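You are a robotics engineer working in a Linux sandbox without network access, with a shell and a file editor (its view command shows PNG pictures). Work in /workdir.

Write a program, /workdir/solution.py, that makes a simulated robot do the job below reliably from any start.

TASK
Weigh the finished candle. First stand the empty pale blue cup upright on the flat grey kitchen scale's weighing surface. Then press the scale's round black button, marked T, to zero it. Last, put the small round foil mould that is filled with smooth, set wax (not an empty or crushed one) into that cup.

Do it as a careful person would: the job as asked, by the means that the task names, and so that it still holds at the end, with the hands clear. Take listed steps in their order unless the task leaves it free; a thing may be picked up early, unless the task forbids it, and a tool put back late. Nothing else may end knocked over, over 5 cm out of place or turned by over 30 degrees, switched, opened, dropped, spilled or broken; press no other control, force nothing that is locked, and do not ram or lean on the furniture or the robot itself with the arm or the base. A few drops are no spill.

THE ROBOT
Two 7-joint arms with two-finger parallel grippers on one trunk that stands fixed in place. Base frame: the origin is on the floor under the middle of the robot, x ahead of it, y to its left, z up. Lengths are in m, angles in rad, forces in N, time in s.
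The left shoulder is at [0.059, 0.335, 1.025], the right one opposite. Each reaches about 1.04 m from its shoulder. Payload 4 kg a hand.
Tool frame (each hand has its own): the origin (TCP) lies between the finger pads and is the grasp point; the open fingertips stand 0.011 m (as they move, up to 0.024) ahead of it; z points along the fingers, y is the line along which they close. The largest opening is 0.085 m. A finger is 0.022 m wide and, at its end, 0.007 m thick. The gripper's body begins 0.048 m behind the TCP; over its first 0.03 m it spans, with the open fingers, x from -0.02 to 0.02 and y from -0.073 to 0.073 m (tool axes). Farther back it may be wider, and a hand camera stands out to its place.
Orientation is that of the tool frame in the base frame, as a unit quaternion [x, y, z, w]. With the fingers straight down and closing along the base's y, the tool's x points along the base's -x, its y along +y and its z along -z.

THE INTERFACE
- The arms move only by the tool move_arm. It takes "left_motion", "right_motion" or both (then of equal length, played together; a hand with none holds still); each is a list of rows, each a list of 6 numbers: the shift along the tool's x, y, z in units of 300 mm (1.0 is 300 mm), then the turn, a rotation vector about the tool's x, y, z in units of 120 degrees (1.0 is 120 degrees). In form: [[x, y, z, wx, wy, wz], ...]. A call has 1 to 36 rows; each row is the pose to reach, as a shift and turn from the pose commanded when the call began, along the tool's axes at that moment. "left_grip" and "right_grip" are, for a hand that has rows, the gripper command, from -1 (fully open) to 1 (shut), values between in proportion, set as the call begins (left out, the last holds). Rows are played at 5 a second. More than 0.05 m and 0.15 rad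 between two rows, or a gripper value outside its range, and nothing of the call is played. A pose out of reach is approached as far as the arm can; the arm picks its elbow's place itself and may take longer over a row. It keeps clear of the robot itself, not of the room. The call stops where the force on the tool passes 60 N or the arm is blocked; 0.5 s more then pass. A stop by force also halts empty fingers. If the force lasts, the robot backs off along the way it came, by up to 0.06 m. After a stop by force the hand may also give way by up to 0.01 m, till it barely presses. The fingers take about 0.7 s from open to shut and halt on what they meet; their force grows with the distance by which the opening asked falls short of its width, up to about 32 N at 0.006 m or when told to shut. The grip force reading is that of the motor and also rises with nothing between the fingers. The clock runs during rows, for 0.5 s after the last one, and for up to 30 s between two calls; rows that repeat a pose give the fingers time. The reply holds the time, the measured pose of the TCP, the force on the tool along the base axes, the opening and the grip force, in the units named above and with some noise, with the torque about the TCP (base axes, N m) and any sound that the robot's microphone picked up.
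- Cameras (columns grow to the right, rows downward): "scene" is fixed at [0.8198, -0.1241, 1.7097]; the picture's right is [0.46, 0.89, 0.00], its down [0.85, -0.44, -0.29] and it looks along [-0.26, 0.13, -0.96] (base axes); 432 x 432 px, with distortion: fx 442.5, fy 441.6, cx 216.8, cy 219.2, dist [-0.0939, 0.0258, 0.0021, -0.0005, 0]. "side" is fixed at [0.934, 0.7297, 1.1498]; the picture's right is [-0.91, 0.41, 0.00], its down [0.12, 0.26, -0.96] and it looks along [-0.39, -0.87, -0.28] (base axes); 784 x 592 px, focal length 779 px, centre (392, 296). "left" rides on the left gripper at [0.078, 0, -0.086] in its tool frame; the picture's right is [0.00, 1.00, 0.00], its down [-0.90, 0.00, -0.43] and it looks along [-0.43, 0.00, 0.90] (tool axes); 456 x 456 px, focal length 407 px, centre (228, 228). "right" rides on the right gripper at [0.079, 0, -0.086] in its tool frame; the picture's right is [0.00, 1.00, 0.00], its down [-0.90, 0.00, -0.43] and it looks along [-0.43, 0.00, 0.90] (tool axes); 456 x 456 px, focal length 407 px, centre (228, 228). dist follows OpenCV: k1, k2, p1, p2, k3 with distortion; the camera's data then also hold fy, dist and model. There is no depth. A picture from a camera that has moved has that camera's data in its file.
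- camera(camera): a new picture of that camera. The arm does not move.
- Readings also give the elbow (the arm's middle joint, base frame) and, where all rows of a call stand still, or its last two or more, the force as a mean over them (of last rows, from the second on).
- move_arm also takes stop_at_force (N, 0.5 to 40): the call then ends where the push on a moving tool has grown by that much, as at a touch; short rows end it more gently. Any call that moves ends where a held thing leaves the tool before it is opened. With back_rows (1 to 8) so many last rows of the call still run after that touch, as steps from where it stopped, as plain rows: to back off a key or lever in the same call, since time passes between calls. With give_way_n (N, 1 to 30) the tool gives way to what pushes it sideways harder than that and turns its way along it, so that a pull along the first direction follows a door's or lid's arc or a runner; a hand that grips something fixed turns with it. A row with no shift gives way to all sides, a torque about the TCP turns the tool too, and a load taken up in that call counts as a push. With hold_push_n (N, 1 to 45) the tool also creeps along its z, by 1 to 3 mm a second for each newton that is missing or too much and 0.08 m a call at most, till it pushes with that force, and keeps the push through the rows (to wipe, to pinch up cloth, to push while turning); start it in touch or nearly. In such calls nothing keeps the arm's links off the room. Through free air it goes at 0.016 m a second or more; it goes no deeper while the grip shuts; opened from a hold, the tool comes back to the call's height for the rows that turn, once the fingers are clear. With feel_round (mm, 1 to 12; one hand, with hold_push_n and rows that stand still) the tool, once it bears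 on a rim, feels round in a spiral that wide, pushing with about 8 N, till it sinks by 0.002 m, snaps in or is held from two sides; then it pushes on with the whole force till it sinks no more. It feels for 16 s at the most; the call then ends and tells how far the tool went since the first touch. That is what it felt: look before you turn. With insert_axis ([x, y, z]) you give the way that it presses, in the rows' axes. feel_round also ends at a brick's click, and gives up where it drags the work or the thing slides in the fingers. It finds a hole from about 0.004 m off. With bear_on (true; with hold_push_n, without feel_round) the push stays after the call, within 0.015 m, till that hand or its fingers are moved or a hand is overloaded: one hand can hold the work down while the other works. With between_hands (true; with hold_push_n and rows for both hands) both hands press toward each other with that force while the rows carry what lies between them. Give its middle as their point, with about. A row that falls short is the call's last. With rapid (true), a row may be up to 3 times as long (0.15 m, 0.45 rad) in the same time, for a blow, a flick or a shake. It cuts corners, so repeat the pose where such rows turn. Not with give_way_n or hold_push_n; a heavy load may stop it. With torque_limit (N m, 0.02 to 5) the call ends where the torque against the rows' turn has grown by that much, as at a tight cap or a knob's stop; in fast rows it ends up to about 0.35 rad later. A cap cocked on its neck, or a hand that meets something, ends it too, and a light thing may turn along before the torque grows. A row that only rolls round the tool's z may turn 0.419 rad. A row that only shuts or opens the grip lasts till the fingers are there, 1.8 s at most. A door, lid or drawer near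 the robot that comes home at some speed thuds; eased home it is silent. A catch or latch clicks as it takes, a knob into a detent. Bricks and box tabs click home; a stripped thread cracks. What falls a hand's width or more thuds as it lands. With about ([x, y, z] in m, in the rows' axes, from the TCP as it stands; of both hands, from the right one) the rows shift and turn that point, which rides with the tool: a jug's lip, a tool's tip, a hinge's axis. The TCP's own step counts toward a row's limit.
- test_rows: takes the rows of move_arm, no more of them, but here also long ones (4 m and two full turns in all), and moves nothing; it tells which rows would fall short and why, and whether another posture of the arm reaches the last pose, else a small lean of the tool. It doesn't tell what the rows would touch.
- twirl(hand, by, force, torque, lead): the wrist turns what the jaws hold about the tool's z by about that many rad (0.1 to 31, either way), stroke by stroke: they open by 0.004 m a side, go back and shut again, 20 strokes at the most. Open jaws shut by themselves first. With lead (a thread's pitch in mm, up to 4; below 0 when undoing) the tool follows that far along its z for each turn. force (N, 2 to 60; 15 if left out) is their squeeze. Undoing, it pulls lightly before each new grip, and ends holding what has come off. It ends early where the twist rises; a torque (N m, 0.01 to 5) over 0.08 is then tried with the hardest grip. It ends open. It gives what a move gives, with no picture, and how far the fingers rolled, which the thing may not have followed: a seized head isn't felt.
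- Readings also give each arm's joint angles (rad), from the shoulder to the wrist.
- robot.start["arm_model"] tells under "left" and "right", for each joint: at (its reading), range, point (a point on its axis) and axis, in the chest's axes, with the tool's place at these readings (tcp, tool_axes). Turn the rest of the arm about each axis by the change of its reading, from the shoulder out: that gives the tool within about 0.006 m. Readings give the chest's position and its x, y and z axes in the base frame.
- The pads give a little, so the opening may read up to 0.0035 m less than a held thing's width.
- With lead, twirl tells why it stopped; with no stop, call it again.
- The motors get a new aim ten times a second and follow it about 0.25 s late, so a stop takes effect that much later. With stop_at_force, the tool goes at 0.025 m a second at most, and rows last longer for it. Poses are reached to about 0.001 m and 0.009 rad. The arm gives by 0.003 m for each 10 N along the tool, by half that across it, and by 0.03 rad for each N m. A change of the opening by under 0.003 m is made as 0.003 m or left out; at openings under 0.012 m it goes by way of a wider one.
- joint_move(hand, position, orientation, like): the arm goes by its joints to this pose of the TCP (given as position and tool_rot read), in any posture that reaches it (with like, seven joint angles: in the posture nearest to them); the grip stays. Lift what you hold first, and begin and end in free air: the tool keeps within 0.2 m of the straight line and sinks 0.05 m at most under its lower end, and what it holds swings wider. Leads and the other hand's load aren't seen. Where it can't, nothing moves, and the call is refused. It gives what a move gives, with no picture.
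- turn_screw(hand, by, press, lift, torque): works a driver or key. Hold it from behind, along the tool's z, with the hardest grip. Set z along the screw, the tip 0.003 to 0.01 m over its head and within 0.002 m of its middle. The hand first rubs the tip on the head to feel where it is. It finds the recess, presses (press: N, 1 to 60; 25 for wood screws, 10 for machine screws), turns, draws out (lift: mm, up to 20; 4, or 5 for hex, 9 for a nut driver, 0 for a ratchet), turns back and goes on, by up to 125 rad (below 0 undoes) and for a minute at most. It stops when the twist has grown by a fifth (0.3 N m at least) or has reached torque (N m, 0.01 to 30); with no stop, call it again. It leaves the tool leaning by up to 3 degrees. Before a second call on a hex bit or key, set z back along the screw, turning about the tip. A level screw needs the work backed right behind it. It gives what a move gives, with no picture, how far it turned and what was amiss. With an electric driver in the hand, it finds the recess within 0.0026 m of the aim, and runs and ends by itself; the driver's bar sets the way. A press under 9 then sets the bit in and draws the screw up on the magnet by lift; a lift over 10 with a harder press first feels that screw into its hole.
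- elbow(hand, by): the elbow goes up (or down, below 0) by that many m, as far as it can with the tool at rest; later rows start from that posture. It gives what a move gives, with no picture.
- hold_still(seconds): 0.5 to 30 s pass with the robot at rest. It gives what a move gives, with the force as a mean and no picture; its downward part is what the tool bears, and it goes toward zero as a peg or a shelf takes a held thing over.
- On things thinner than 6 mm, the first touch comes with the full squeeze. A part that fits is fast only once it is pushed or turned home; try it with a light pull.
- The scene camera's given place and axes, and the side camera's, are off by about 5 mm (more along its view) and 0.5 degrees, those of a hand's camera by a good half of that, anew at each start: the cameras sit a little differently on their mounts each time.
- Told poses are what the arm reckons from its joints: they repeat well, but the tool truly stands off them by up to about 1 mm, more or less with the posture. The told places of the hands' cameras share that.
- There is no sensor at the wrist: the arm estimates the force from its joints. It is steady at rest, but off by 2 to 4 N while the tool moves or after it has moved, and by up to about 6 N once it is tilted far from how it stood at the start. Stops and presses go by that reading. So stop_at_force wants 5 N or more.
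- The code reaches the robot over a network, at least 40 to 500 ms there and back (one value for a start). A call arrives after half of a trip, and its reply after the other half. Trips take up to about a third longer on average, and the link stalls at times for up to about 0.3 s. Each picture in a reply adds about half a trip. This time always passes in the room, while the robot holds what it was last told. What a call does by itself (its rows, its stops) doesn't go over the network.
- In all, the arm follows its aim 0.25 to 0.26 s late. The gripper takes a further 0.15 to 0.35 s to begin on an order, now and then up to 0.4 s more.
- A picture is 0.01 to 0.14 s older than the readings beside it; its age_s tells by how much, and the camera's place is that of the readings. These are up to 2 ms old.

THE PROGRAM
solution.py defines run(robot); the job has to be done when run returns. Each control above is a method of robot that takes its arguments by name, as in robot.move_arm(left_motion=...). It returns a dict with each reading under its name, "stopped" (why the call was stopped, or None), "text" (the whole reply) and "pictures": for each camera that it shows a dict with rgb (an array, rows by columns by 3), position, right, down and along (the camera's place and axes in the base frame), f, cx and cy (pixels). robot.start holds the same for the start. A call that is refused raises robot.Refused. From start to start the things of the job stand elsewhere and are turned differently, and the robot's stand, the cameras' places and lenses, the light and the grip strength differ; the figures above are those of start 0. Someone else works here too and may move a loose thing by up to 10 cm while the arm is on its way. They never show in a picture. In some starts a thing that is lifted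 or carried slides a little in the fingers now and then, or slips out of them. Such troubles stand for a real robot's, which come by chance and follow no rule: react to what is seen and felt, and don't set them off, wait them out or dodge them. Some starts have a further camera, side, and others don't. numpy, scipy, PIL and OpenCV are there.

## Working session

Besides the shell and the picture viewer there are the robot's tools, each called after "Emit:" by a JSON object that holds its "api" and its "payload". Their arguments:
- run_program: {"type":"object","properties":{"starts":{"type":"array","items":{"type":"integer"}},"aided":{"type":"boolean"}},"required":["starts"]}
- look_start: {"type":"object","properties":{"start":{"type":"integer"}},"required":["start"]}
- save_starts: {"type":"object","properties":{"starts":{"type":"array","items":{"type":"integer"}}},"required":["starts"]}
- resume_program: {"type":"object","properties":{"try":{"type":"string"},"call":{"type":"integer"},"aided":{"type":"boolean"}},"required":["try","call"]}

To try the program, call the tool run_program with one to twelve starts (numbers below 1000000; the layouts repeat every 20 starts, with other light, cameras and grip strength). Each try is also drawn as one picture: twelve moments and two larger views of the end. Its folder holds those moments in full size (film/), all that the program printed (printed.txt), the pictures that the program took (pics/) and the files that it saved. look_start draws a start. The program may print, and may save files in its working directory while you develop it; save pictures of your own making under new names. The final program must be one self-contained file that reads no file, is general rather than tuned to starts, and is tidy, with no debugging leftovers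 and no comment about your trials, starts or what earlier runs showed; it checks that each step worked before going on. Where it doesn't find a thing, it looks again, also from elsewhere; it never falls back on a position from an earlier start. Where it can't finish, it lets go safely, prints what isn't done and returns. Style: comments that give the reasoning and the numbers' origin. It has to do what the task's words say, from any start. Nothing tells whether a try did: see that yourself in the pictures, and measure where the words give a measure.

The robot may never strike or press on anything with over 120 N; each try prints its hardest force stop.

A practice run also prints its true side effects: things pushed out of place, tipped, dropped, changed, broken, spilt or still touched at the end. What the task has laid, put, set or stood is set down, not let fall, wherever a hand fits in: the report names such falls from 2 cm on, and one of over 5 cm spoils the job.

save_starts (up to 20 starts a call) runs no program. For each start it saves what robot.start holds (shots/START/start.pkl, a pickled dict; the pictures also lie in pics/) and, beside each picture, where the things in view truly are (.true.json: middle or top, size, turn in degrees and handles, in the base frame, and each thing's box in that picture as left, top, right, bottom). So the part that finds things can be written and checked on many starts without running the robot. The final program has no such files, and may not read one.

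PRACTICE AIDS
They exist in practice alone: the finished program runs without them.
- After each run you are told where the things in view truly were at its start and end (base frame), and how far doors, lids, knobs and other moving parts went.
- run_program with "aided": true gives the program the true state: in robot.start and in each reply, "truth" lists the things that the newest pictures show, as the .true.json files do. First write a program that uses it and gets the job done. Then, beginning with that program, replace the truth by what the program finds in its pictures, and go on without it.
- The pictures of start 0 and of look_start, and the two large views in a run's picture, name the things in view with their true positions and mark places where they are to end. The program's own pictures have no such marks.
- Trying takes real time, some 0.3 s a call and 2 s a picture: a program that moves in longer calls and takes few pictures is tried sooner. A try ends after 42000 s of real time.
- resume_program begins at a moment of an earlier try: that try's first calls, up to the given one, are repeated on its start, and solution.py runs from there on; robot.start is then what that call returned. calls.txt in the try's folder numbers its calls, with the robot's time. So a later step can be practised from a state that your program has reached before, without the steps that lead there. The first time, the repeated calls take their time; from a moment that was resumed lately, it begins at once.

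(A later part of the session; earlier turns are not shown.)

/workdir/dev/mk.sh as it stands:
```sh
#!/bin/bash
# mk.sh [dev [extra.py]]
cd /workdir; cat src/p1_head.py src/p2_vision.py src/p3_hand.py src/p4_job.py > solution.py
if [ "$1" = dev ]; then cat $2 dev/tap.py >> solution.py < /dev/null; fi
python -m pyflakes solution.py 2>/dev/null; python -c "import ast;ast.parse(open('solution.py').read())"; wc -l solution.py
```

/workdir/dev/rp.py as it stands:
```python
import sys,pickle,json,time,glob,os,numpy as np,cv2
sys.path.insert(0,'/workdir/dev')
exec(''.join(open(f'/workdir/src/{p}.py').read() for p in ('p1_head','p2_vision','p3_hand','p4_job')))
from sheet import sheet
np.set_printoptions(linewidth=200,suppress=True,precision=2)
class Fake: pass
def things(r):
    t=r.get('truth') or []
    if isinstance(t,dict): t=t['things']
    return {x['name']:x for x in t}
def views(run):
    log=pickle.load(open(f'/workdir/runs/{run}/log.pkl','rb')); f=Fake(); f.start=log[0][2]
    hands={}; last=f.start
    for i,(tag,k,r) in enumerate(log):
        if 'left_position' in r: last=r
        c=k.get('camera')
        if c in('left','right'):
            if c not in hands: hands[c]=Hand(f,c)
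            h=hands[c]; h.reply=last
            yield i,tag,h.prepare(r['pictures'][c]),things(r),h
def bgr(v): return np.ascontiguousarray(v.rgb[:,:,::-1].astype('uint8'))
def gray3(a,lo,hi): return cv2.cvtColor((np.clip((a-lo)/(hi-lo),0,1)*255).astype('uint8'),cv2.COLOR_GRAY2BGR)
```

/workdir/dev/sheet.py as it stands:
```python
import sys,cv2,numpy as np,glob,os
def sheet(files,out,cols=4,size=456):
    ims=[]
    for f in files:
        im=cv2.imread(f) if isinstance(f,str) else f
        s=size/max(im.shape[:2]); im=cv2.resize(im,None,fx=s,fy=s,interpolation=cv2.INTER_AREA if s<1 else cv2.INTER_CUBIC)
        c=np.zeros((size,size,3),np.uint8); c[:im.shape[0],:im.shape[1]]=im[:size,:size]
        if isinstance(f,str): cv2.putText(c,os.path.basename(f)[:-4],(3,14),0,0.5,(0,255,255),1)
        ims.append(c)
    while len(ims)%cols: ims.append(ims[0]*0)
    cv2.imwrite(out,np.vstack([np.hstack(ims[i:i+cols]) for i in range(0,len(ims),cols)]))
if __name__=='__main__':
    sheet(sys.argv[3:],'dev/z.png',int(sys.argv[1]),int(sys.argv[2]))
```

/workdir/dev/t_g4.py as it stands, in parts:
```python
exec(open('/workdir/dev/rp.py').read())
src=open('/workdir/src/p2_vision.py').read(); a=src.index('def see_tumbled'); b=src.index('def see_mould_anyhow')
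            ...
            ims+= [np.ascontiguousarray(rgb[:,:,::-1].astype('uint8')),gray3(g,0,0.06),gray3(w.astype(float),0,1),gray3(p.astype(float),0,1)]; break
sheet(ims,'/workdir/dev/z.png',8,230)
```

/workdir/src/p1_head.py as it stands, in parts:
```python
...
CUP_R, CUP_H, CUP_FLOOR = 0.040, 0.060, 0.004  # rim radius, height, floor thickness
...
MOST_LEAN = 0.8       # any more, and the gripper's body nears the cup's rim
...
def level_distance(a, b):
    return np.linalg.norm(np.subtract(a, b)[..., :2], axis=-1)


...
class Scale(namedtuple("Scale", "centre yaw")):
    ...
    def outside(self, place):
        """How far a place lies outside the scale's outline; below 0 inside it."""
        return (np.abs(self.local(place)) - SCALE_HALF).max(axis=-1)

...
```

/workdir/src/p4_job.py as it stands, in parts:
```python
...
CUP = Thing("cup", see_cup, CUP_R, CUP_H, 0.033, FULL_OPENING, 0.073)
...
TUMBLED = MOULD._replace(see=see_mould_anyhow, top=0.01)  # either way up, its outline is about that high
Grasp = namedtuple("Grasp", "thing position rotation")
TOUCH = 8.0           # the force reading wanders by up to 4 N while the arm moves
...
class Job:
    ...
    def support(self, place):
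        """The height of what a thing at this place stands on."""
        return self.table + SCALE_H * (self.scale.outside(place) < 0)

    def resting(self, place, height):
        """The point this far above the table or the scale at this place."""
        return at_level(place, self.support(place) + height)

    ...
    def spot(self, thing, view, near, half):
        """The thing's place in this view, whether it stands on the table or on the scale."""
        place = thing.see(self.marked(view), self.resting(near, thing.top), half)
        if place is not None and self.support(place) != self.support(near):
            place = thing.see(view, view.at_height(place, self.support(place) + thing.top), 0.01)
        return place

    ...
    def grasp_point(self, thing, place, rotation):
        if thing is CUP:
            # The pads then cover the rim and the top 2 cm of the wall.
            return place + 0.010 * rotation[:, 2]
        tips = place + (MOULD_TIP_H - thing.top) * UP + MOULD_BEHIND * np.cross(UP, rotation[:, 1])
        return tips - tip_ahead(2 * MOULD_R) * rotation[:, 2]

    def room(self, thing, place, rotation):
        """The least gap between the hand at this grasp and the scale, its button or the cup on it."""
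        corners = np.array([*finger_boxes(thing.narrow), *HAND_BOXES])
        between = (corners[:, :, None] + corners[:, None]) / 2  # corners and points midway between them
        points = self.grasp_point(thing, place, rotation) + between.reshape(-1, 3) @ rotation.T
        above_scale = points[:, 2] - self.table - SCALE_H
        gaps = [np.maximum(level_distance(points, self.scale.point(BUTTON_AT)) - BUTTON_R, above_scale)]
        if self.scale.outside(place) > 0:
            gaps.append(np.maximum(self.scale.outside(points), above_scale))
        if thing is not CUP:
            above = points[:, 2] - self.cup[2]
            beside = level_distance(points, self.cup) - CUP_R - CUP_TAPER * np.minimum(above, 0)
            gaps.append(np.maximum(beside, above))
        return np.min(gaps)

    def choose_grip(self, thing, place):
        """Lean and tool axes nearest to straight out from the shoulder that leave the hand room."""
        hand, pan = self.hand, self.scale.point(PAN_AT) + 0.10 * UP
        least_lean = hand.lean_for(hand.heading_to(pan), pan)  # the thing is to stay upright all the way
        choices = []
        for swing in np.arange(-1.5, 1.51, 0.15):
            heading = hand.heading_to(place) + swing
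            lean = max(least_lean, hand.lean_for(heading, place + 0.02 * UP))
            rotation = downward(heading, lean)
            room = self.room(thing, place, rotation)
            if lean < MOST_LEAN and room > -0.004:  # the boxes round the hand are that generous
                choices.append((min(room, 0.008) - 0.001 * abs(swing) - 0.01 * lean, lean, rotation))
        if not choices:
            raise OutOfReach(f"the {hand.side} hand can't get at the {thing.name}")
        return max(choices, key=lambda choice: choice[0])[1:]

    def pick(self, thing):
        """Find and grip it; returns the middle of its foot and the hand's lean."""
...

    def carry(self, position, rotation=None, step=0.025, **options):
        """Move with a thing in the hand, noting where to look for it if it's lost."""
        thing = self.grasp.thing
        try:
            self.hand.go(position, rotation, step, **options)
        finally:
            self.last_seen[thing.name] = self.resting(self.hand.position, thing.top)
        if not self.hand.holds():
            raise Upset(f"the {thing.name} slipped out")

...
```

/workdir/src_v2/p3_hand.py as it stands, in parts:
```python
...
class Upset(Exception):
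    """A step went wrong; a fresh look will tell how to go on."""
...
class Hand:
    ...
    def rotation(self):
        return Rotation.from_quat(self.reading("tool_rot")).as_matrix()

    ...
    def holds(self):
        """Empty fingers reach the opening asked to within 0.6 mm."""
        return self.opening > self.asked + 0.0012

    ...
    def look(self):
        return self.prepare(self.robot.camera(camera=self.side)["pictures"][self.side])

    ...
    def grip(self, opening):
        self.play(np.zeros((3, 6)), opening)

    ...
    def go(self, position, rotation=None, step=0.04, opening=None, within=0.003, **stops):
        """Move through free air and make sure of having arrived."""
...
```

Emit:
{"api": "run_program", "payload": {"starts": [1,3,6,9], "aided": true}}

```text
start 1: the program ran to its end; ended at 223 s after 161 calls; force stops 0; side effects: none; picture: runs/022_start1/film.png
truly, at the start (base frame, m): weighing cup middle [0.681, 0.292, 0.794], turned 6.0 degrees; kitchen scale pan top [0.718, -0.05, 0.782], turned -90.0 degrees; kitchen scale tare button middle [0.614, -0.105, 0.783], slid to -0.0 (shut 0.0, open 0.002); wax-filled foil mould middle [0.568, 0.192, 0.771], turned 153.0 degrees; sponge middle [0.6, -0.28, 0.78]; kitchen scale middle [0.7, -0.05, 0.773], turned -90.0 degrees; foil mould middle [0.614, 0.395, 0.767], turned 58.0 degrees
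truly, at the end (base frame, m): weighing cup middle [0.72, 0.058, 0.804], turned -8.0 degrees; kitchen scale pan top [0.718, -0.05, 0.782], turned -90.0 degrees; kitchen scale tare button middle [0.614, -0.105, 0.783], slid to -0.0 (shut 0.0, open 0.002); wax-filled foil mould middle [0.568, 0.192, 0.771], turned 153.0 degrees; steel spoon middle [0.529, 0.627, 0.769], turned -89.0 degrees; foil mould middle [0.614, 0.395, 0.767], turned 58.0 degrees; cooling tray middle [0.62, -0.52, 0.772], turned -94.0 degrees; sponge middle [0.6, -0.28, 0.78]
truly, parts that move: kitchen scale tare button slides from 0 (shut) to 2 (open) mm: -0 at the start, -0 to -0 on the way, -0 at the end; upper organiser drawer slides from 0 (shut) to 85 (open) mm: 0 at the start, 0 to 0 on the way, 0 at the end; lower organiser drawer slides from 0 (shut) to 85 (open) mm: 0 at the start, 0 to 0 on the way, 0 at the end
Looking again: the cup has been moved.
DROP 1 [22. 95.] (array([ 20., 107.]), 0.804, 27)
Looking again: dropped on purpose.
Looking again: the cup isn't between the fingers.
Looking again: the cup isn't between the fingers.
Looking again: the cup isn't between the fingers.
Looking again: the cup isn't between the fingers.
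Looking again: the cup isn't between the fingers.
Looking again: the cup isn't between the fingers.
Looking again: the cup isn't between the fingers.
Looking again: the cup isn't between the fingers.
Looking again: the cup isn't between the fingers.
Looking again: the cup isn't between the fingers.
Looking again: the cup isn't between the fingers.
Looking again: the cup isn't between the fingers.
Not done: standing the cup on the scale; zeroing the scale; putting the mould into the cup.

start 3: the program ran to its end; ended at 341 s after 217 calls; force stops 0; side effects: weigh cup tipped; picture: runs/022_start3/film.png
truly, at the start (base frame, m): weighing cup middle [0.657, 0.268, 0.794], turned -157.0 degrees; kitchen scale pan top [0.718, -0.05, 0.782], turned -90.0 degrees; kitchen scale tare button middle [0.614, -0.105, 0.783], slid to -0.0 (shut 0.0, open 0.002); wax-filled foil mould middle [0.664, 0.111, 0.771], turned -145.0 degrees; foil mould middle [0.614, 0.395, 0.767], turned 58.0 degrees; foil mould middle [0.691, 0.405, 0.767], turned -81.0 degrees; foil mould middle [0.689, 0.447, 0.767], turned -119.0 degrees; foil mould middle [0.727, 0.464, 0.767], turned 138.0 degrees; foil mould middle [0.672, 0.555, 0.767], turned -69.0 degrees; sponge middle [0.6, -0.28, 0.78]; foil mould middle [0.649, 0.601, 0.767], turned 129.0 degrees; foil mould middle [0.716, 0.541, 0.767], turned 56.0 degrees; steel spoon middle [0.529, 0.627, 0.769], turned -89.0 degrees; foil mould middle [0.748, 0.5, 0.767], turned 19.0 degrees; foil mould middle [0.704, 0.581, 0.767], turned -87.0 degrees; tabbed wick middle [0.8, 0.43, 0.765], turned 155.0 degrees
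truly, at the end (base frame, m): weighing cup middle [0.744, 0.106, 0.8], turned 164.0 degrees; kitchen scale pan top [0.718, -0.05, 0.782], turned -90.0 degrees; kitchen scale tare button middle [0.614, -0.105, 0.783], slid to -0.0 (shut 0.0, open 0.002); wax-filled foil mould middle [0.664, 0.111, 0.771], turned -145.0 degrees; steel spoon middle [0.529, 0.627, 0.769], turned -89.0 degrees; foil mould middle [0.614, 0.395, 0.767], turned 58.0 degrees; cooling tray middle [0.62, -0.52, 0.772], turned -94.0 degrees; sponge middle [0.6, -0.28, 0.78]
truly, parts that move: kitchen scale tare button slides from 0 (shut) to 2 (open) mm: -0 at the start, -0 to -0 on the way, -0 at the end; upper organiser drawer slides from 0 (shut) to 85 (open) mm: 0 at the start, 0 to 0 on the way, 0 at the end; lower organiser drawer slides from 0 (shut) to 85 (open) mm: 0 at the start, 0 to 0 on the way, 0 at the end
DROP 1 [-27.  97.] (array([-26., 110.]), 0.804, 24)
Looking again: dropped on purpose.
Looking again: the cup isn't between the fingers.
Looking again: the cup isn't between the fingers.
Looking again: the cup isn't between the fingers.
Looking again: the cup isn't between the fingers.
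Looking again: the cup isn't between the fingers.
Looking again: the cup isn't between the fingers.
Looking again: the cup isn't between the fingers.
DROP 2 [ 19. 111.] (array([ 43., 156.]), 0.8, 82)
Looking again: dropped on purpose.
Looking again: the cup isn't to be seen.
Looking again: the cup has been moved.
Looking again: the cup isn't to be seen.
Looking again: the cup isn't to be seen.
Looking again: the cup isn't to be seen.
Not done: standing the cup on the scale; zeroing the scale; putting the mould into the cup.

start 6: the program ran to its end; ended at 235 s after 169 calls; force stops 0; side effects: none; picture: runs/022_start6/film.png
truly, at the start (base frame, m): weighing cup middle [0.63, 0.187, 0.794], turned 110.0 degrees; kitchen scale pan top [0.718, -0.05, 0.782], turned -90.0 degrees; kitchen scale tare button middle [0.614, -0.105, 0.783], slid to -0.0 (shut 0.0, open 0.002); wax-filled foil mould middle [0.783, 0.141, 0.771], turned -97.0 degrees; sponge middle [0.6, -0.28, 0.78]; kitchen scale middle [0.7, -0.05, 0.773], turned -90.0 degrees; plastic wax scraper middle [0.685, -0.361, 0.771], turned 80.0 degrees; wax pellet tub middle [0.81, -0.34, 0.802], turned -90.0 degrees
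truly, at the end (base frame, m): weighing cup middle [0.7, 0.06, 0.804], turned 111.0 degrees; kitchen scale pan top [0.718, -0.05, 0.782], turned -90.0 degrees; kitchen scale tare button middle [0.614, -0.105, 0.783], slid to -0.0 (shut 0.0, open 0.002); wax-filled foil mould middle [0.783, 0.141, 0.771], turned -97.0 degrees; steel spoon middle [0.529, 0.627, 0.769], turned -89.0 degrees; foil mould middle [0.614, 0.395, 0.767], turned 58.0 degrees; cooling tray middle [0.62, -0.52, 0.772], turned -94.0 degrees; sponge middle [0.6, -0.28, 0.78]
truly, parts that move: kitchen scale tare button slides from 0 (shut) to 2 (open) mm: -0 at the start, -0 to -0 on the way, -0 at the end; upper organiser drawer slides from 0 (shut) to 85 (open) mm: 0 at the start, 0 to 0 on the way, 0 at the end; lower organiser drawer slides from 0 (shut) to 85 (open) mm: 0 at the start, 0 to 0 on the way, 0 at the end
DROP 1 [-1. 95.] (array([ -3., 109.]), 0.804, 26)
Looking again: dropped on purpose.
Looking again: the cup isn't between the fingers.
Looking again: the cup isn't between the fingers.
Looking again: the cup isn't between the fingers.
Looking again: the cup isn't between the fingers.
Looking again: the cup isn't between the fingers.
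Looking again: the cup isn't between the fingers.
Looking again: the cup isn't between the fingers.
Looking again: the cup isn't between the fingers.
Looking again: the cup isn't between the fingers.
Looking again: the cup isn't between the fingers.
Looking again: the cup isn't between the fingers.
Looking again: the cup has been moved.
Looking again: the cup isn't between the fingers.
Not done: standing the cup on the scale; zeroing the scale; putting the mould into the cup.

start 9: the program ran to its end; ended at 227 s after 143 calls; force stops 0; side effects: weigh cup tipped; picture: runs/022_start9/film.png
truly, at the start (base frame, m): weighing cup middle [0.584, 0.249, 0.794], turned 178.0 degrees; kitchen scale pan top [0.718, -0.1, 0.782], turned -90.0 degrees; kitchen scale tare button middle [0.614, -0.155, 0.783], slid to -0.0 (shut 0.0, open 0.002); wax-filled foil mould middle [0.702, 0.156, 0.771], turned -150.0 degrees; foil mould middle [0.614, 0.345, 0.767], turned 58.0 degrees; foil mould middle [0.691, 0.355, 0.767], turned -81.0 degrees; foil mould middle [0.689, 0.397, 0.767], turned -119.0 degrees; kitchen scale middle [0.7, -0.1, 0.773], turned -90.0 degrees; foil mould middle [0.727, 0.414, 0.767], turned 138.0 degrees; sponge middle [0.6, -0.33, 0.78]; foil mould middle [0.672, 0.505, 0.767], turned -69.0 degrees; foil mould middle [0.748, 0.45, 0.767], turned 19.0 degrees; foil mould middle [0.716, 0.491, 0.767], turned 56.0 degrees; tabbed wick middle [0.8, 0.38, 0.765], turned 155.0 degrees; foil mould middle [0.649, 0.551, 0.767], turned 129.0 degrees
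truly, at the end (base frame, m): weighing cup middle [0.709, 0.007, 0.806], turned 165.0 degrees; kitchen scale pan top [0.718, -0.1, 0.782], turned -90.0 degrees; kitchen scale tare button middle [0.614, -0.155, 0.783], slid to -0.0 (shut 0.0, open 0.002); wax-filled foil mould middle [0.702, 0.156, 0.771], turned -150.0 degrees; steel spoon middle [0.529, 0.577, 0.769], turned -89.0 degrees; sponge middle [0.6, -0.33, 0.78]; hot plate knob middle [0.511, 0.705, 0.792], turned to 0.0 degrees (shut 0.0, open 240.0); foil mould middle [0.614, 0.345, 0.767], turned 58.0 degrees; cooling tray middle [0.62, -0.57, 0.772], turned -94.0 degrees
truly, parts that move: kitchen scale tare button slides from 0 (shut) to 2 (open) mm: -0 at the start, -0 to -0 on the way, -0 at the end; hot plate knob turns from 0 (shut) to 240 (open) degrees: 0 at the start, 0 to 0 on the way, 0 at the end; upper organiser drawer slides from 0 (shut) to 85 (open) mm: 0 at the start, 0 to 0 on the way, 0 at the end
DROP 1 [14. 98.] (array([ 11., 110.]), 0.804, 26)
Looking again: dropped on purpose.
Looking again: the cup isn't between the fingers.
Looking again: the cup isn't between the fingers.
Looking again: the cup isn't between the fingers.
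Looking again: the cup has been moved.
Looking again: the cup has been moved.
Looking again: the cup has been moved.
Looking again: the cup has been moved.
Looking again: the cup has been moved.
Looking again: the cup has been moved.
Looking again: the cup has been moved.
Looking again: the cup has been moved.
Looking again: the cup has been moved.
Looking again: the cup has been moved.
Not done: standing the cup on the scale; zeroing the scale; putting the mould into the cup.
```

```bash
cd /workdir && for s in 1 6 9; do grep "DROP 1" -A 32 runs/022_start$s/trace.txt | grep -E "pick|see_cup|DROP" | cut -c1-150; done; python - <<'E'
exec(open('/workdir/dev/rp.py').read())
ims=[]
for run in ('022_start1','022_start9','022_start3'):
    n=0
    for i,tag,v,th,h in views(run):
        c=th.get('weighing cup')
        if c and c['tilt']>(70 if run=='022_start3' else 10) and 'pick' in tag and n<4:
            n+=1; im=bgr(v); cv2.putText(im,f'{i} {tag[-30:]} {c["tilt"]}',(3,14),0,0.5,(0,255,255),1); ims.append(im)
sheet(ims,'/workdir/dev/z.png',4,400)
E
```

```text
DROP 1 [22. 95.] (array([ 20., 107.]), 0.804, 27)
       see_cup None
 29 t52.6 _s/pick/find/look_from_above/go l n6 p[0.6967, 0.0563, 1.0313] F[0.0, -1.5, 2.3] w0.0852 0.1 ask 0.0850  
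 30 _s/pick/find/look_from_above/look camera {'camera': 'left'} ('weighing', [0.72, 0.057, 0.804], 27) ('wax-fill', [0.568, 0.192, 0.771], 0)
       see_cup [0.7204 0.0655 0.8252]
 31 t55.0 _s/pick/go l n9 p[0.7013, 0.0731, 0.8707] F[-0.6, 0.4, 1.6] w0.0852 0.1 ask 0.0850  
 32 _s/pick/look camera {'camera': 'left'} ('weighing', [0.72, 0.057, 0.804], 27) ('wax-fill', [0.568, 0.192, 0.771], 0)
       see_cup [0.7205 0.0647 0.8261]
 33 t56.7 _s/pick/go l n5 p[0.7111, 0.0685, 0.8472] F[-1.9, 0.5, 2.2] w0.0852 0.0 ask 0.0850  
 34 _s/pick/look camera {'camera': 'left'} ('weighing', [0.72, 0.057, 0.804], 27) ('wax-fill', [0.568, 0.192, 0.771], 0)
       see_cup [0.7193 0.0641 0.8241]
 35 t59.3 _s/pick/go l n8 p[0.7236, 0.0629, 0.8149] F[-1.0, -0.1, 1.9] w0.0852 0.0   
 36 _s/pick/look camera {'camera': 'left'} ('weighing', [0.72, 0.057, 0.804], 27) ('wax-fill', [0.568, 0.192, 0.771], 0)
       see_cup None
       see_cup [0.7161 0.0437 0.8633]
 40 t66.6 _s/pick/find/look_from_above/go l n7 p[0.6907, 0.0775, 1.0344] F[-1.2, -2.3, 2.2] w0.0852 0.1 ask 0.0850  
 41 _s/pick/find/look_from_above/look camera {'camera': 'left'} ('weighing', [0.72, 0.057, 0.804], 27) ('wax-fill', [0.568, 0.192, 0.771], 0)
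       see_cup [0.7207 0.065  0.8343]
 42 t68.8 _s/pick/go l n8 p[0.7009, 0.0731, 0.8795] F[-2.5, -1.0, 0.7] w0.0852 0.1 ask 0.0850  
 43 _s/pick/look camera {'camera': 'left'} ('weighing', [0.72, 0.057, 0.804], 27) ('wax-fill', [0.568, 0.192, 0.771], 0)
DROP 1 [-1. 95.] (array([ -3., 109.]), 0.804, 26)
       see_cup None
 22 t40.4 _s/pick/find/look_from_above/go l n6 p[0.677, 0.0548, 1.0337] F[0.6, 0.4, 3.2] w0.0853 0.1 ask 0.0850  
 23 _s/pick/find/look_from_above/look camera {'camera': 'left'} ('weighing', [0.7, 0.058, 0.804], 26) ('wax-fill', [0.783, 0.141, 0.771], 0)
       see_cup [0.7025 0.0633 0.8356]
 24 t42.8 _s/pick/go l n8 p[0.683, 0.0719, 0.8809] F[0.3, 0.8, 1.0] w0.0853 0.0 ask 0.0850  
 25 _s/pick/look camera {'camera': 'left'} ('weighing', [0.7, 0.058, 0.804], 26) ('wax-fill', [0.783, 0.141, 0.771], 0)
       see_cup [0.701  0.0646 0.827 ]
 26 t44.1 _s/pick/go l n3 p[0.6813, 0.073, 0.8723] F[1.4, 1.4, 1.3] w0.0853 0.0 ask 0.0850  
 27 _s/pick/look camera {'camera': 'left'} ('weighing', [0.7, 0.058, 0.804], 26) ('wax-fill', [0.783, 0.141, 0.771], 0)
       see_cup [0.701  0.0646 0.826 ]
 28 t45.9 _s/pick/go l n5 p[0.6914, 0.0681, 0.8467] F[0.9, 0.1, 2.9] w0.0853 0.1 ask 0.0850  
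 29 _s/pick/look camera {'camera': 'left'} ('weighing', [0.7, 0.058, 0.804], 26) ('wax-fill', [0.783, 0.141, 0.771], 0)
       see_cup [0.7    0.0643 0.8252]
 30 t48.6 _s/pick/go l n8 p[0.7045, 0.0626, 0.8155] F[-0.8, -1.2, 2.2] w0.0853 0.1   
 31 _s/pick/look camera {'camera': 'left'} ('weighing', [0.7, 0.058, 0.804], 26) ('wax-fill', [0.783, 0.141, 0.771], 0)
       see_cup None
       see_cup None
 35 t56.1 _s/pick/find/look_from_above/go l n7 p[0.6732, 0.0761, 1.0448] F[0.5, -0.9, 2.5] w0.0853 0.0 ask 0.0850  
 36 _s/pick/find/look_from_above/look camera {'camera': 'left'} ('weighing', [0.7, 0.058, 0.804], 26) ('wax-fill', [0.783, 0.141, 0.771], 0)
DROP 1 [14. 98.] (array([ 11., 110.]), 0.804, 26)
       see_cup None
 22 t48.4 _s/pick/find/look_from_above/go l n6 p[0.6893, 0.0078, 1.0337] F[-0.8, -2.9, -2.0] w0.0852 0.1 ask 0.0850  
 23 _s/pick/find/look_from_above/look camera {'camera': 'left'} ('weighing', [0.71, 0.008, 0.804], 26) ('wax-fill', [0.702, 0.156, 0.771], 0)
       see_cup [0.71   0.0124 0.836 ]
 24 t51.1 _s/pick/go l n8 p[0.6907, 0.0223, 0.8812] F[-1.1, -2.6, -1.5] w0.0852 0.0 ask 0.0850  
 25 _s/pick/look camera {'camera': 'left'} ('weighing', [0.71, 0.008, 0.804], 26) ('wax-fill', [0.702, 0.156, 0.771], 0)
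       see_cup [0.7102 0.0143 0.828 ]
 26 t53.3 _s/pick/go l n6 p[0.7013, 0.0189, 0.8486] F[-0.6, -1.6, -0.1] w0.0852 0.0 ask 0.0850  
 27 _s/pick/look camera {'camera': 'left'} ('weighing', [0.71, 0.008, 0.804], 26) ('wax-fill', [0.702, 0.156, 0.771], 0)
       see_cup [0.7095 0.0138 0.8264]
 28 t56.4 _s/pick/go l n8 p[0.714, 0.0116, 0.8176] F[-1.8, -1.6, -2.6] w0.0852 0.1   
 29 _s/pick/look camera {'camera': 'left'} ('weighing', [0.71, 0.007, 0.804], 27) ('wax-fill', [0.702, 0.156, 0.771], 0)
       see_cup None
       see_cup None
 33 t64.6 _s/pick/find/look_from_above/go l n7 p[0.681, 0.0268, 1.0461] F[-1.4, -3.0, -2.0] w0.0852 0.1 ask 0.0850  
 34 _s/pick/find/look_from_above/look camera {'camera': 'left'} ('weighing', [0.71, 0.007, 0.804], 27) ('wax-fill', [0.702, 0.156, 0.771], 0)
       see_cup [0.7095 0.0119 0.8407]
 35 t67.5 _s/pick/go l n9 p[0.6899, 0.022, 0.8853] F[-0.2, -0.1, -2.2] w0.0852 0.1 ask 0.0850  
 36 _s/pick/look camera {'camera': 'left'} ('weighing', [0.71, 0.007, 0.804], 27) ('wax-fill', [0.702, 0.156, 0.771], 0)
```

View /workdir/dev/z.png

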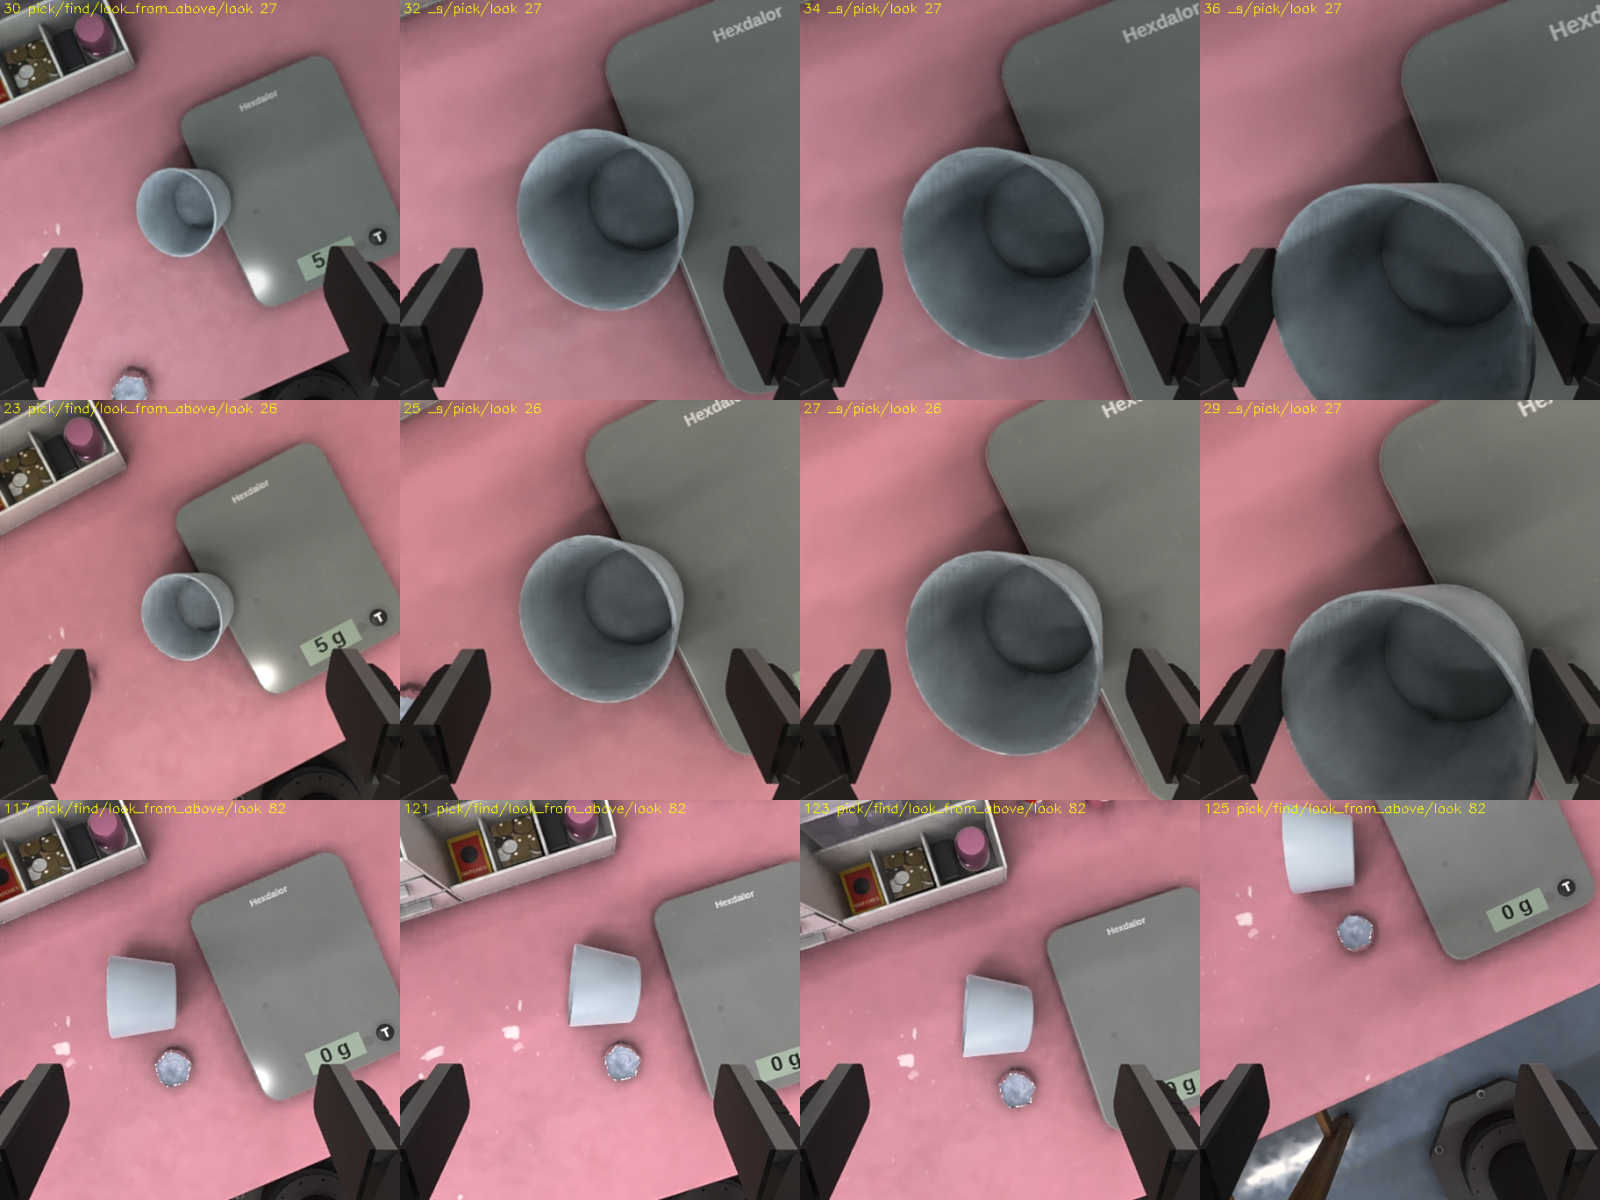

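```bash
cd /workdir && python - <<'E'
p='/workdir/src/p4_job.py'; s=open(p).read()
a=s.index('        if thing is CUP:\n            # Its rim, seen'); b=s.index('    def carry(')
s=s[:a]+'''        if thing is not CUP:
            self.mould = TUMBLED
        elif not self.table_measured:
            # Its rim, seen from so near, is the best measure of the table's height.
            self.table += place[2] - CUP_H - self.support(place)
            self.table_measured = True
        hand.go(self.grasp_point(thing, place, rotation), rotation, 0.01, within=0.002, stop_at_force=TOUCH)
        if thing is not CUP:
            # Caught off its middle, the mould would be squeezed out and tip over.
            seen = self.spot(thing, hand.look(), place, 0.02)
            if seen is None or level_distance(seen, place) > 0.004:
                raise Upset(f"the {thing.name} isn't between the fingers")
        hand.grip(thing.hold)
        if not hand.holds():
            raise Upset(f"the fingers missed the {thing.name}")
        self.grasp = Grasp(thing, hand.position, rotation)
        return self.resting(place, 0.0), lean

'''+s[b:]
s=s.replace('''            room = self.room(thing, place, rotation)
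            if lean < MOST_LEAN and room > -0.004:  # the boxes round the hand are that generous
                choices.append((min(room, 0.008) - 0.001 * abs(swing) - 0.01 * lean, lean, rotation))
''','''            room = self.room(thing, place, rotation)
            merit = min(room, 0.008) - 0.001 * abs(swing) - 0.01 * lean
            if 0 < self.scale.outside(place) < thing.radius:
                # It may be leaning on the scale's edge; along that edge its sides are level.
                merit -= 0.1 * np.ptp(self.scale.outside(place + np.outer((-CUP_R, CUP_R), rotation[:, 1])))
            if lean < MOST_LEAN and room > -0.004:  # the boxes round the hand are that generous
                choices.append((merit, lean, rotation))
''')
open(p,'w').write(s)
E
dev/mk.sh dev dev/x_cupdrop.py
```

```text
1143 solution.py
```

Emit:
{"api": "run_program", "payload": {"starts": [1,6,9,4], "aided": true}}

```text
start 1: the program ran to its end; ended at 115 s after 64 calls; force stops 0; side effects: none; picture: runs/023_start1/film.png
truly, at the start (base frame, m): weighing cup middle [0.681, 0.292, 0.794], turned 6.0 degrees; kitchen scale pan top [0.718, -0.05, 0.782], turned -90.0 degrees; kitchen scale tare button middle [0.614, -0.105, 0.783], slid to -0.0 (shut 0.0, open 0.002); wax-filled foil mould middle [0.568, 0.192, 0.771], turned 153.0 degrees; sponge middle [0.6, -0.28, 0.78]; kitchen scale middle [0.7, -0.05, 0.773], turned -90.0 degrees; foil mould middle [0.614, 0.395, 0.767], turned 58.0 degrees
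truly, at the end (base frame, m): weighing cup middle [0.718, -0.05, 0.812], turned -172.0 degrees; kitchen scale pan top [0.718, -0.05, 0.782], turned -90.0 degrees; kitchen scale tare button middle [0.614, -0.105, 0.783], slid to -0.0 (shut 0.0, open 0.002); wax-filled foil mould middle [0.568, 0.192, 0.771], turned 153.0 degrees; kitchen scale middle [0.7, -0.05, 0.773], turned -90.0 degrees; sponge middle [0.6, -0.28, 0.78]; pink lip balm pot middle [0.913, 0.075, 0.786], turned -90.0 degrees; pink toadstool figurine middle [0.935, -0.072, 0.787], turned -50.0 degrees; black toadstool figurine middle [0.93, -0.14, 0.787], turned -10.0 degrees; small ink pad middle [0.912, 0.105, 0.777], turned -90.0 degrees; red toadstool figurine middle [0.955, -0.005, 0.787], turned -90.0 degrees; yellow toadstool figurine middle [0.925, -0.195, 0.787], turned 30.0 degrees; paper clip box middle [0.912, 0.144, 0.778], turned -90.0 degrees; clear card case middle [0.962, 0.146, 0.819], turned -90.0 degrees; wax pellet tub middle [0.81, -0.34, 0.802], turned -90.0 degrees; flower snow globe middle [0.918, 0.278, 0.914], turned -90.0 degrees
truly, parts that move: kitchen scale tare button slides from 0 (shut) to 2 (open) mm: -0 at the start, -0 to -0 on the way, -0 at the end; upper organiser drawer slides from 0 (shut) to 85 (open) mm: 0 at the start, 0 to 0 on the way, 0 at the end; lower organiser drawer slides from 0 (shut) to 85 (open) mm: 0 at the start, 0 to 0 on the way, 0 at the end
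DROP 1 [22. 95.] (array([ 20., 108.]), 0.804, 26)
Looking again: dropped on purpose.
DROP 2 [ 36. 111.] (array([ 50., 125.]), 0.794, 0)
Looking again: dropped on purpose.
DROP 3 [ 35. 111.] (array([ 26., 119.]), 0.794, 0)
Looking again: dropped on purpose.
Traceback (most recent call last):
  File "solution.py", line 1140, in run
  File "solution.py", line 1064, in run
  File "solution.py", line 1042, in work
  File "solution.py", line 1099, in <lambda>
ZeroDivisionError: division by zero

start 6: the program ran to its end; ended at 493 s after 280 calls; force stops 0; side effects: weigh cup tipped; picture: runs/023_start6/film.png
truly, at the start (base frame, m): weighing cup middle [0.63, 0.187, 0.794], turned 110.0 degrees; kitchen scale pan top [0.718, -0.05, 0.782], turned -90.0 degrees; kitchen scale tare button middle [0.614, -0.105, 0.783], slid to -0.0 (shut 0.0, open 0.002); wax-filled foil mould middle [0.783, 0.141, 0.771], turned -97.0 degrees; sponge middle [0.6, -0.28, 0.78]; kitchen scale middle [0.7, -0.05, 0.773], turned -90.0 degrees; plastic wax scraper middle [0.685, -0.361, 0.771], turned 80.0 degrees; wax pellet tub middle [0.81, -0.34, 0.802], turned -90.0 degrees
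truly, at the end (base frame, m): weighing cup middle [0.695, 0.107, 0.799], turned 147.0 degrees; kitchen scale pan top [0.718, -0.05, 0.782], turned -90.0 degrees; kitchen scale tare button middle [0.614, -0.105, 0.783], slid to -0.0 (shut 0.0, open 0.002); wax-filled foil mould middle [0.783, 0.141, 0.771], turned -97.0 degrees; steel spoon middle [0.529, 0.627, 0.769], turned -89.0 degrees; foil mould middle [0.614, 0.395, 0.767], turned 58.0 degrees; cooling tray middle [0.62, -0.52, 0.772], turned -94.0 degrees; sponge middle [0.6, -0.28, 0.78]
truly, parts that move: kitchen scale tare button slides from 0 (shut) to 2 (open) mm: -0 at the start, -0 to -0 on the way, -0 at the end; upper organiser drawer slides from 0 (shut) to 85 (open) mm: 0 at the start, 0 to 0 on the way, 0 at the end; lower organiser drawer slides from 0 (shut) to 85 (open) mm: 0 at the start, 0 to 0 on the way, 0 at the end
Looking again: the cup has been moved.
 21 t38.8 _s/pick/grip l n3 p[0.5751, 0.1179, 0.8157] F[1.1, 1.0, 2.4] w0.0752 6.0 ask 0.0730 stopped in row 3 (left hand): the held thing left the tool; the commanded po
Looking again: the cup slipped out.
DROP 2 [-6. 90.] (array([ -7., 158.]), 0.799, 82)
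Looking again: dropped on purpose.
Looking again: the cup isn't to be seen.
Looking again: the cup isn't to be seen.
Looking again: the cup isn't to be seen.
Looking again: the cup isn't to be seen.
Looking again: the cup isn't to be seen.
Looking again: the cup isn't to be seen.
Looking again: the cup isn't to be seen.
Looking again: the cup isn't to be seen.
Looking again: the cup isn't to be seen.
Looking again: the cup isn't to be seen.
Looking again: the cup isn't to be seen.
Not done: standing the cup on the scale; zeroing the scale; putting the mould into the cup.

start 9: the program ran to its end; ended at 265 s after 150 calls; force stops 0; side effects: none; picture: runs/023_start9/film.png
truly, at the start (base frame, m): weighing cup middle [0.584, 0.249, 0.794], turned 178.0 degrees; kitchen scale pan top [0.718, -0.1, 0.782], turned -90.0 degrees; kitchen scale tare button middle [0.614, -0.155, 0.783], slid to -0.0 (shut 0.0, open 0.002); wax-filled foil mould middle [0.702, 0.156, 0.771], turned -150.0 degrees; foil mould middle [0.614, 0.345, 0.767], turned 58.0 degrees; foil mould middle [0.691, 0.355, 0.767], turned -81.0 degrees; foil mould middle [0.689, 0.397, 0.767], turned -119.0 degrees; kitchen scale middle [0.7, -0.1, 0.773], turned -90.0 degrees; foil mould middle [0.727, 0.414, 0.767], turned 138.0 degrees; sponge middle [0.6, -0.33, 0.78]; foil mould middle [0.672, 0.505, 0.767], turned -69.0 degrees; foil mould middle [0.748, 0.45, 0.767], turned 19.0 degrees; foil mould middle [0.716, 0.491, 0.767], turned 56.0 degrees; tabbed wick middle [0.8, 0.38, 0.765], turned 155.0 degrees; foil mould middle [0.649, 0.551, 0.767], turned 129.0 degrees
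truly, at the end (base frame, m): weighing cup middle [0.648, 0.016, 0.803], turned -163.0 degrees; kitchen scale pan top [0.718, -0.1, 0.782], turned -90.0 degrees; kitchen scale tare button middle [0.614, -0.155, 0.783], slid to -0.0 (shut 0.0, open 0.002); wax-filled foil mould middle [0.702, 0.156, 0.771], turned -150.0 degrees; steel spoon middle [0.529, 0.577, 0.769], turned -89.0 degrees; sponge middle [0.6, -0.33, 0.78]; hot plate knob middle [0.511, 0.705, 0.792], turned to 0.0 degrees (shut 0.0, open 240.0); foil mould middle [0.614, 0.345, 0.767], turned 58.0 degrees; cooling tray middle [0.62, -0.57, 0.772], turned -94.0 degrees
truly, parts that move: kitchen scale tare button slides from 0 (shut) to 2 (open) mm: -0 at the start, -0 to -0 on the way, -0 at the end; hot plate knob turns from 0 (shut) to 240 (open) degrees: 0 at the start, 0 to 0 on the way, 0 at the end; upper organiser drawer slides from 0 (shut) to 85 (open) mm: 0 at the start, 0 to 0 on the way, 0 at the end
Looking again: the cup has been moved.
DROP 1 [14. 98.] (array([ 13., 112.]), 0.804, 25)
Looking again: dropped on purpose.
DROP 2 [17. 88.] (array([22., 81.]), 0.812, 0)
Looking again: dropped on purpose.
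DROP 3 [-49. 112.] (array([-51., 118.]), 0.803, 20)
Looking again: dropped on purpose.
Looking again: the cup has been moved.
Looking again: the cup has been moved.
Looking again: the cup has been moved.
Looking again: the cup has been moved.
Looking again: the cup has been moved.
Looking again: the cup has been moved.
Looking again: the cup has been moved.
Looking again: the cup has been moved.
Looking again: the cup has been moved.
Looking again: the cup has been moved.
Not done: standing the cup on the scale; zeroing the scale; putting the mould into the cup.

start 4: the program ran to its end; ended at 503 s after 283 calls; force stops 0; side effects: weigh cup tipped; weigh cup was dropped, not set down; picture: runs/023_start4/film.png
truly, at the start (base frame, m): weighing cup middle [0.627, 0.127, 0.794], turned 1.0 degrees; kitchen scale pan top [0.768, -0.1, 0.782], turned -90.0 degrees; kitchen scale tare button middle [0.664, -0.155, 0.783], slid to -0.0 (shut 0.0, open 0.002); wax-filled foil mould middle [0.717, 0.182, 0.771], turned 155.0 degrees; sponge middle [0.65, -0.33, 0.78]; kitchen scale middle [0.75, -0.1, 0.773], turned -90.0 degrees; plastic wax scraper middle [0.735, -0.411, 0.771], turned 80.0 degrees; foil mould middle [0.664, 0.345, 0.767], turned 58.0 degrees
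truly, at the end (base frame, m): weighing cup middle [0.734, 0.058, 0.798], turned 6.0 degrees; kitchen scale pan top [0.768, -0.1, 0.782], turned -90.0 degrees; kitchen scale tare button middle [0.664, -0.155, 0.783], slid to -0.0 (shut 0.0, open 0.002); wax-filled foil mould middle [0.717, 0.182, 0.771], turned 155.0 degrees
truly, parts that move: kitchen scale tare button slides from 0 (shut) to 2 (open) mm: -0 at the start, -0 to -0 on the way, -0 at the end; upper organiser drawer slides from 0 (shut) to 85 (open) mm: 0 at the start, 0 to 0 on the way, 0 at the end; lower organiser drawer slides from 0 (shut) to 85 (open) mm: 0 at the start, 0 to 0 on the way, 0 at the end
DROP 1 [-26.  92.] (array([-28., 110.]), 0.804, 25)
Looking again: dropped on purpose.
 30 t57.0 _s/pick/grip l n3 p[0.7217, 0.008, 0.8175] F[1.2, -1.5, -1.2] w0.0757 8.7 ask 0.0730 stopped in row 3 (left hand): the held thing left the tool; the commanded p
DROP 2 [23. 82.] (array([32., 77.]), 0.812, 0)
Looking again: dropped on purpose.
 50 t86.4 _s/pick/grip l n3 p[0.7864, -0.0274, 0.8327] F[0.6, -1.1, 0.8] w0.0763 0.0 ask 0.0730 stopped in row 3 (left hand): the held thing left the tool; the commanded 
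DROP 3 [-16.  81.] (array([-11.,  83.]), 0.812, 0)
Looking again: dropped on purpose.
 70 t112.7 _s/stand_cup/pick/grip l n3 p[0.7414, -0.0215, 0.8308] F[0.2, -0.2, 0.2] w0.0828 0.1 ask 0.0730 stopped in row 3 (left hand): the held thing left the tool; the
Looking again: the cup slipped out.
Looking again: the cup isn't to be seen.
Looking again: the cup isn't to be seen.
Looking again: the cup isn't to be seen.
Looking again: the cup isn't to be seen.
Looking again: the cup has been moved.
Looking again: the cup isn't to be seen.
Looking again: the cup has been moved.
Looking again: the cup isn't to be seen.
Looking again: the cup isn't to be seen.
Looking again: the cup isn't to be seen.
Not done: standing the cup on the scale; zeroing the scale; putting the mould into the cup.
```

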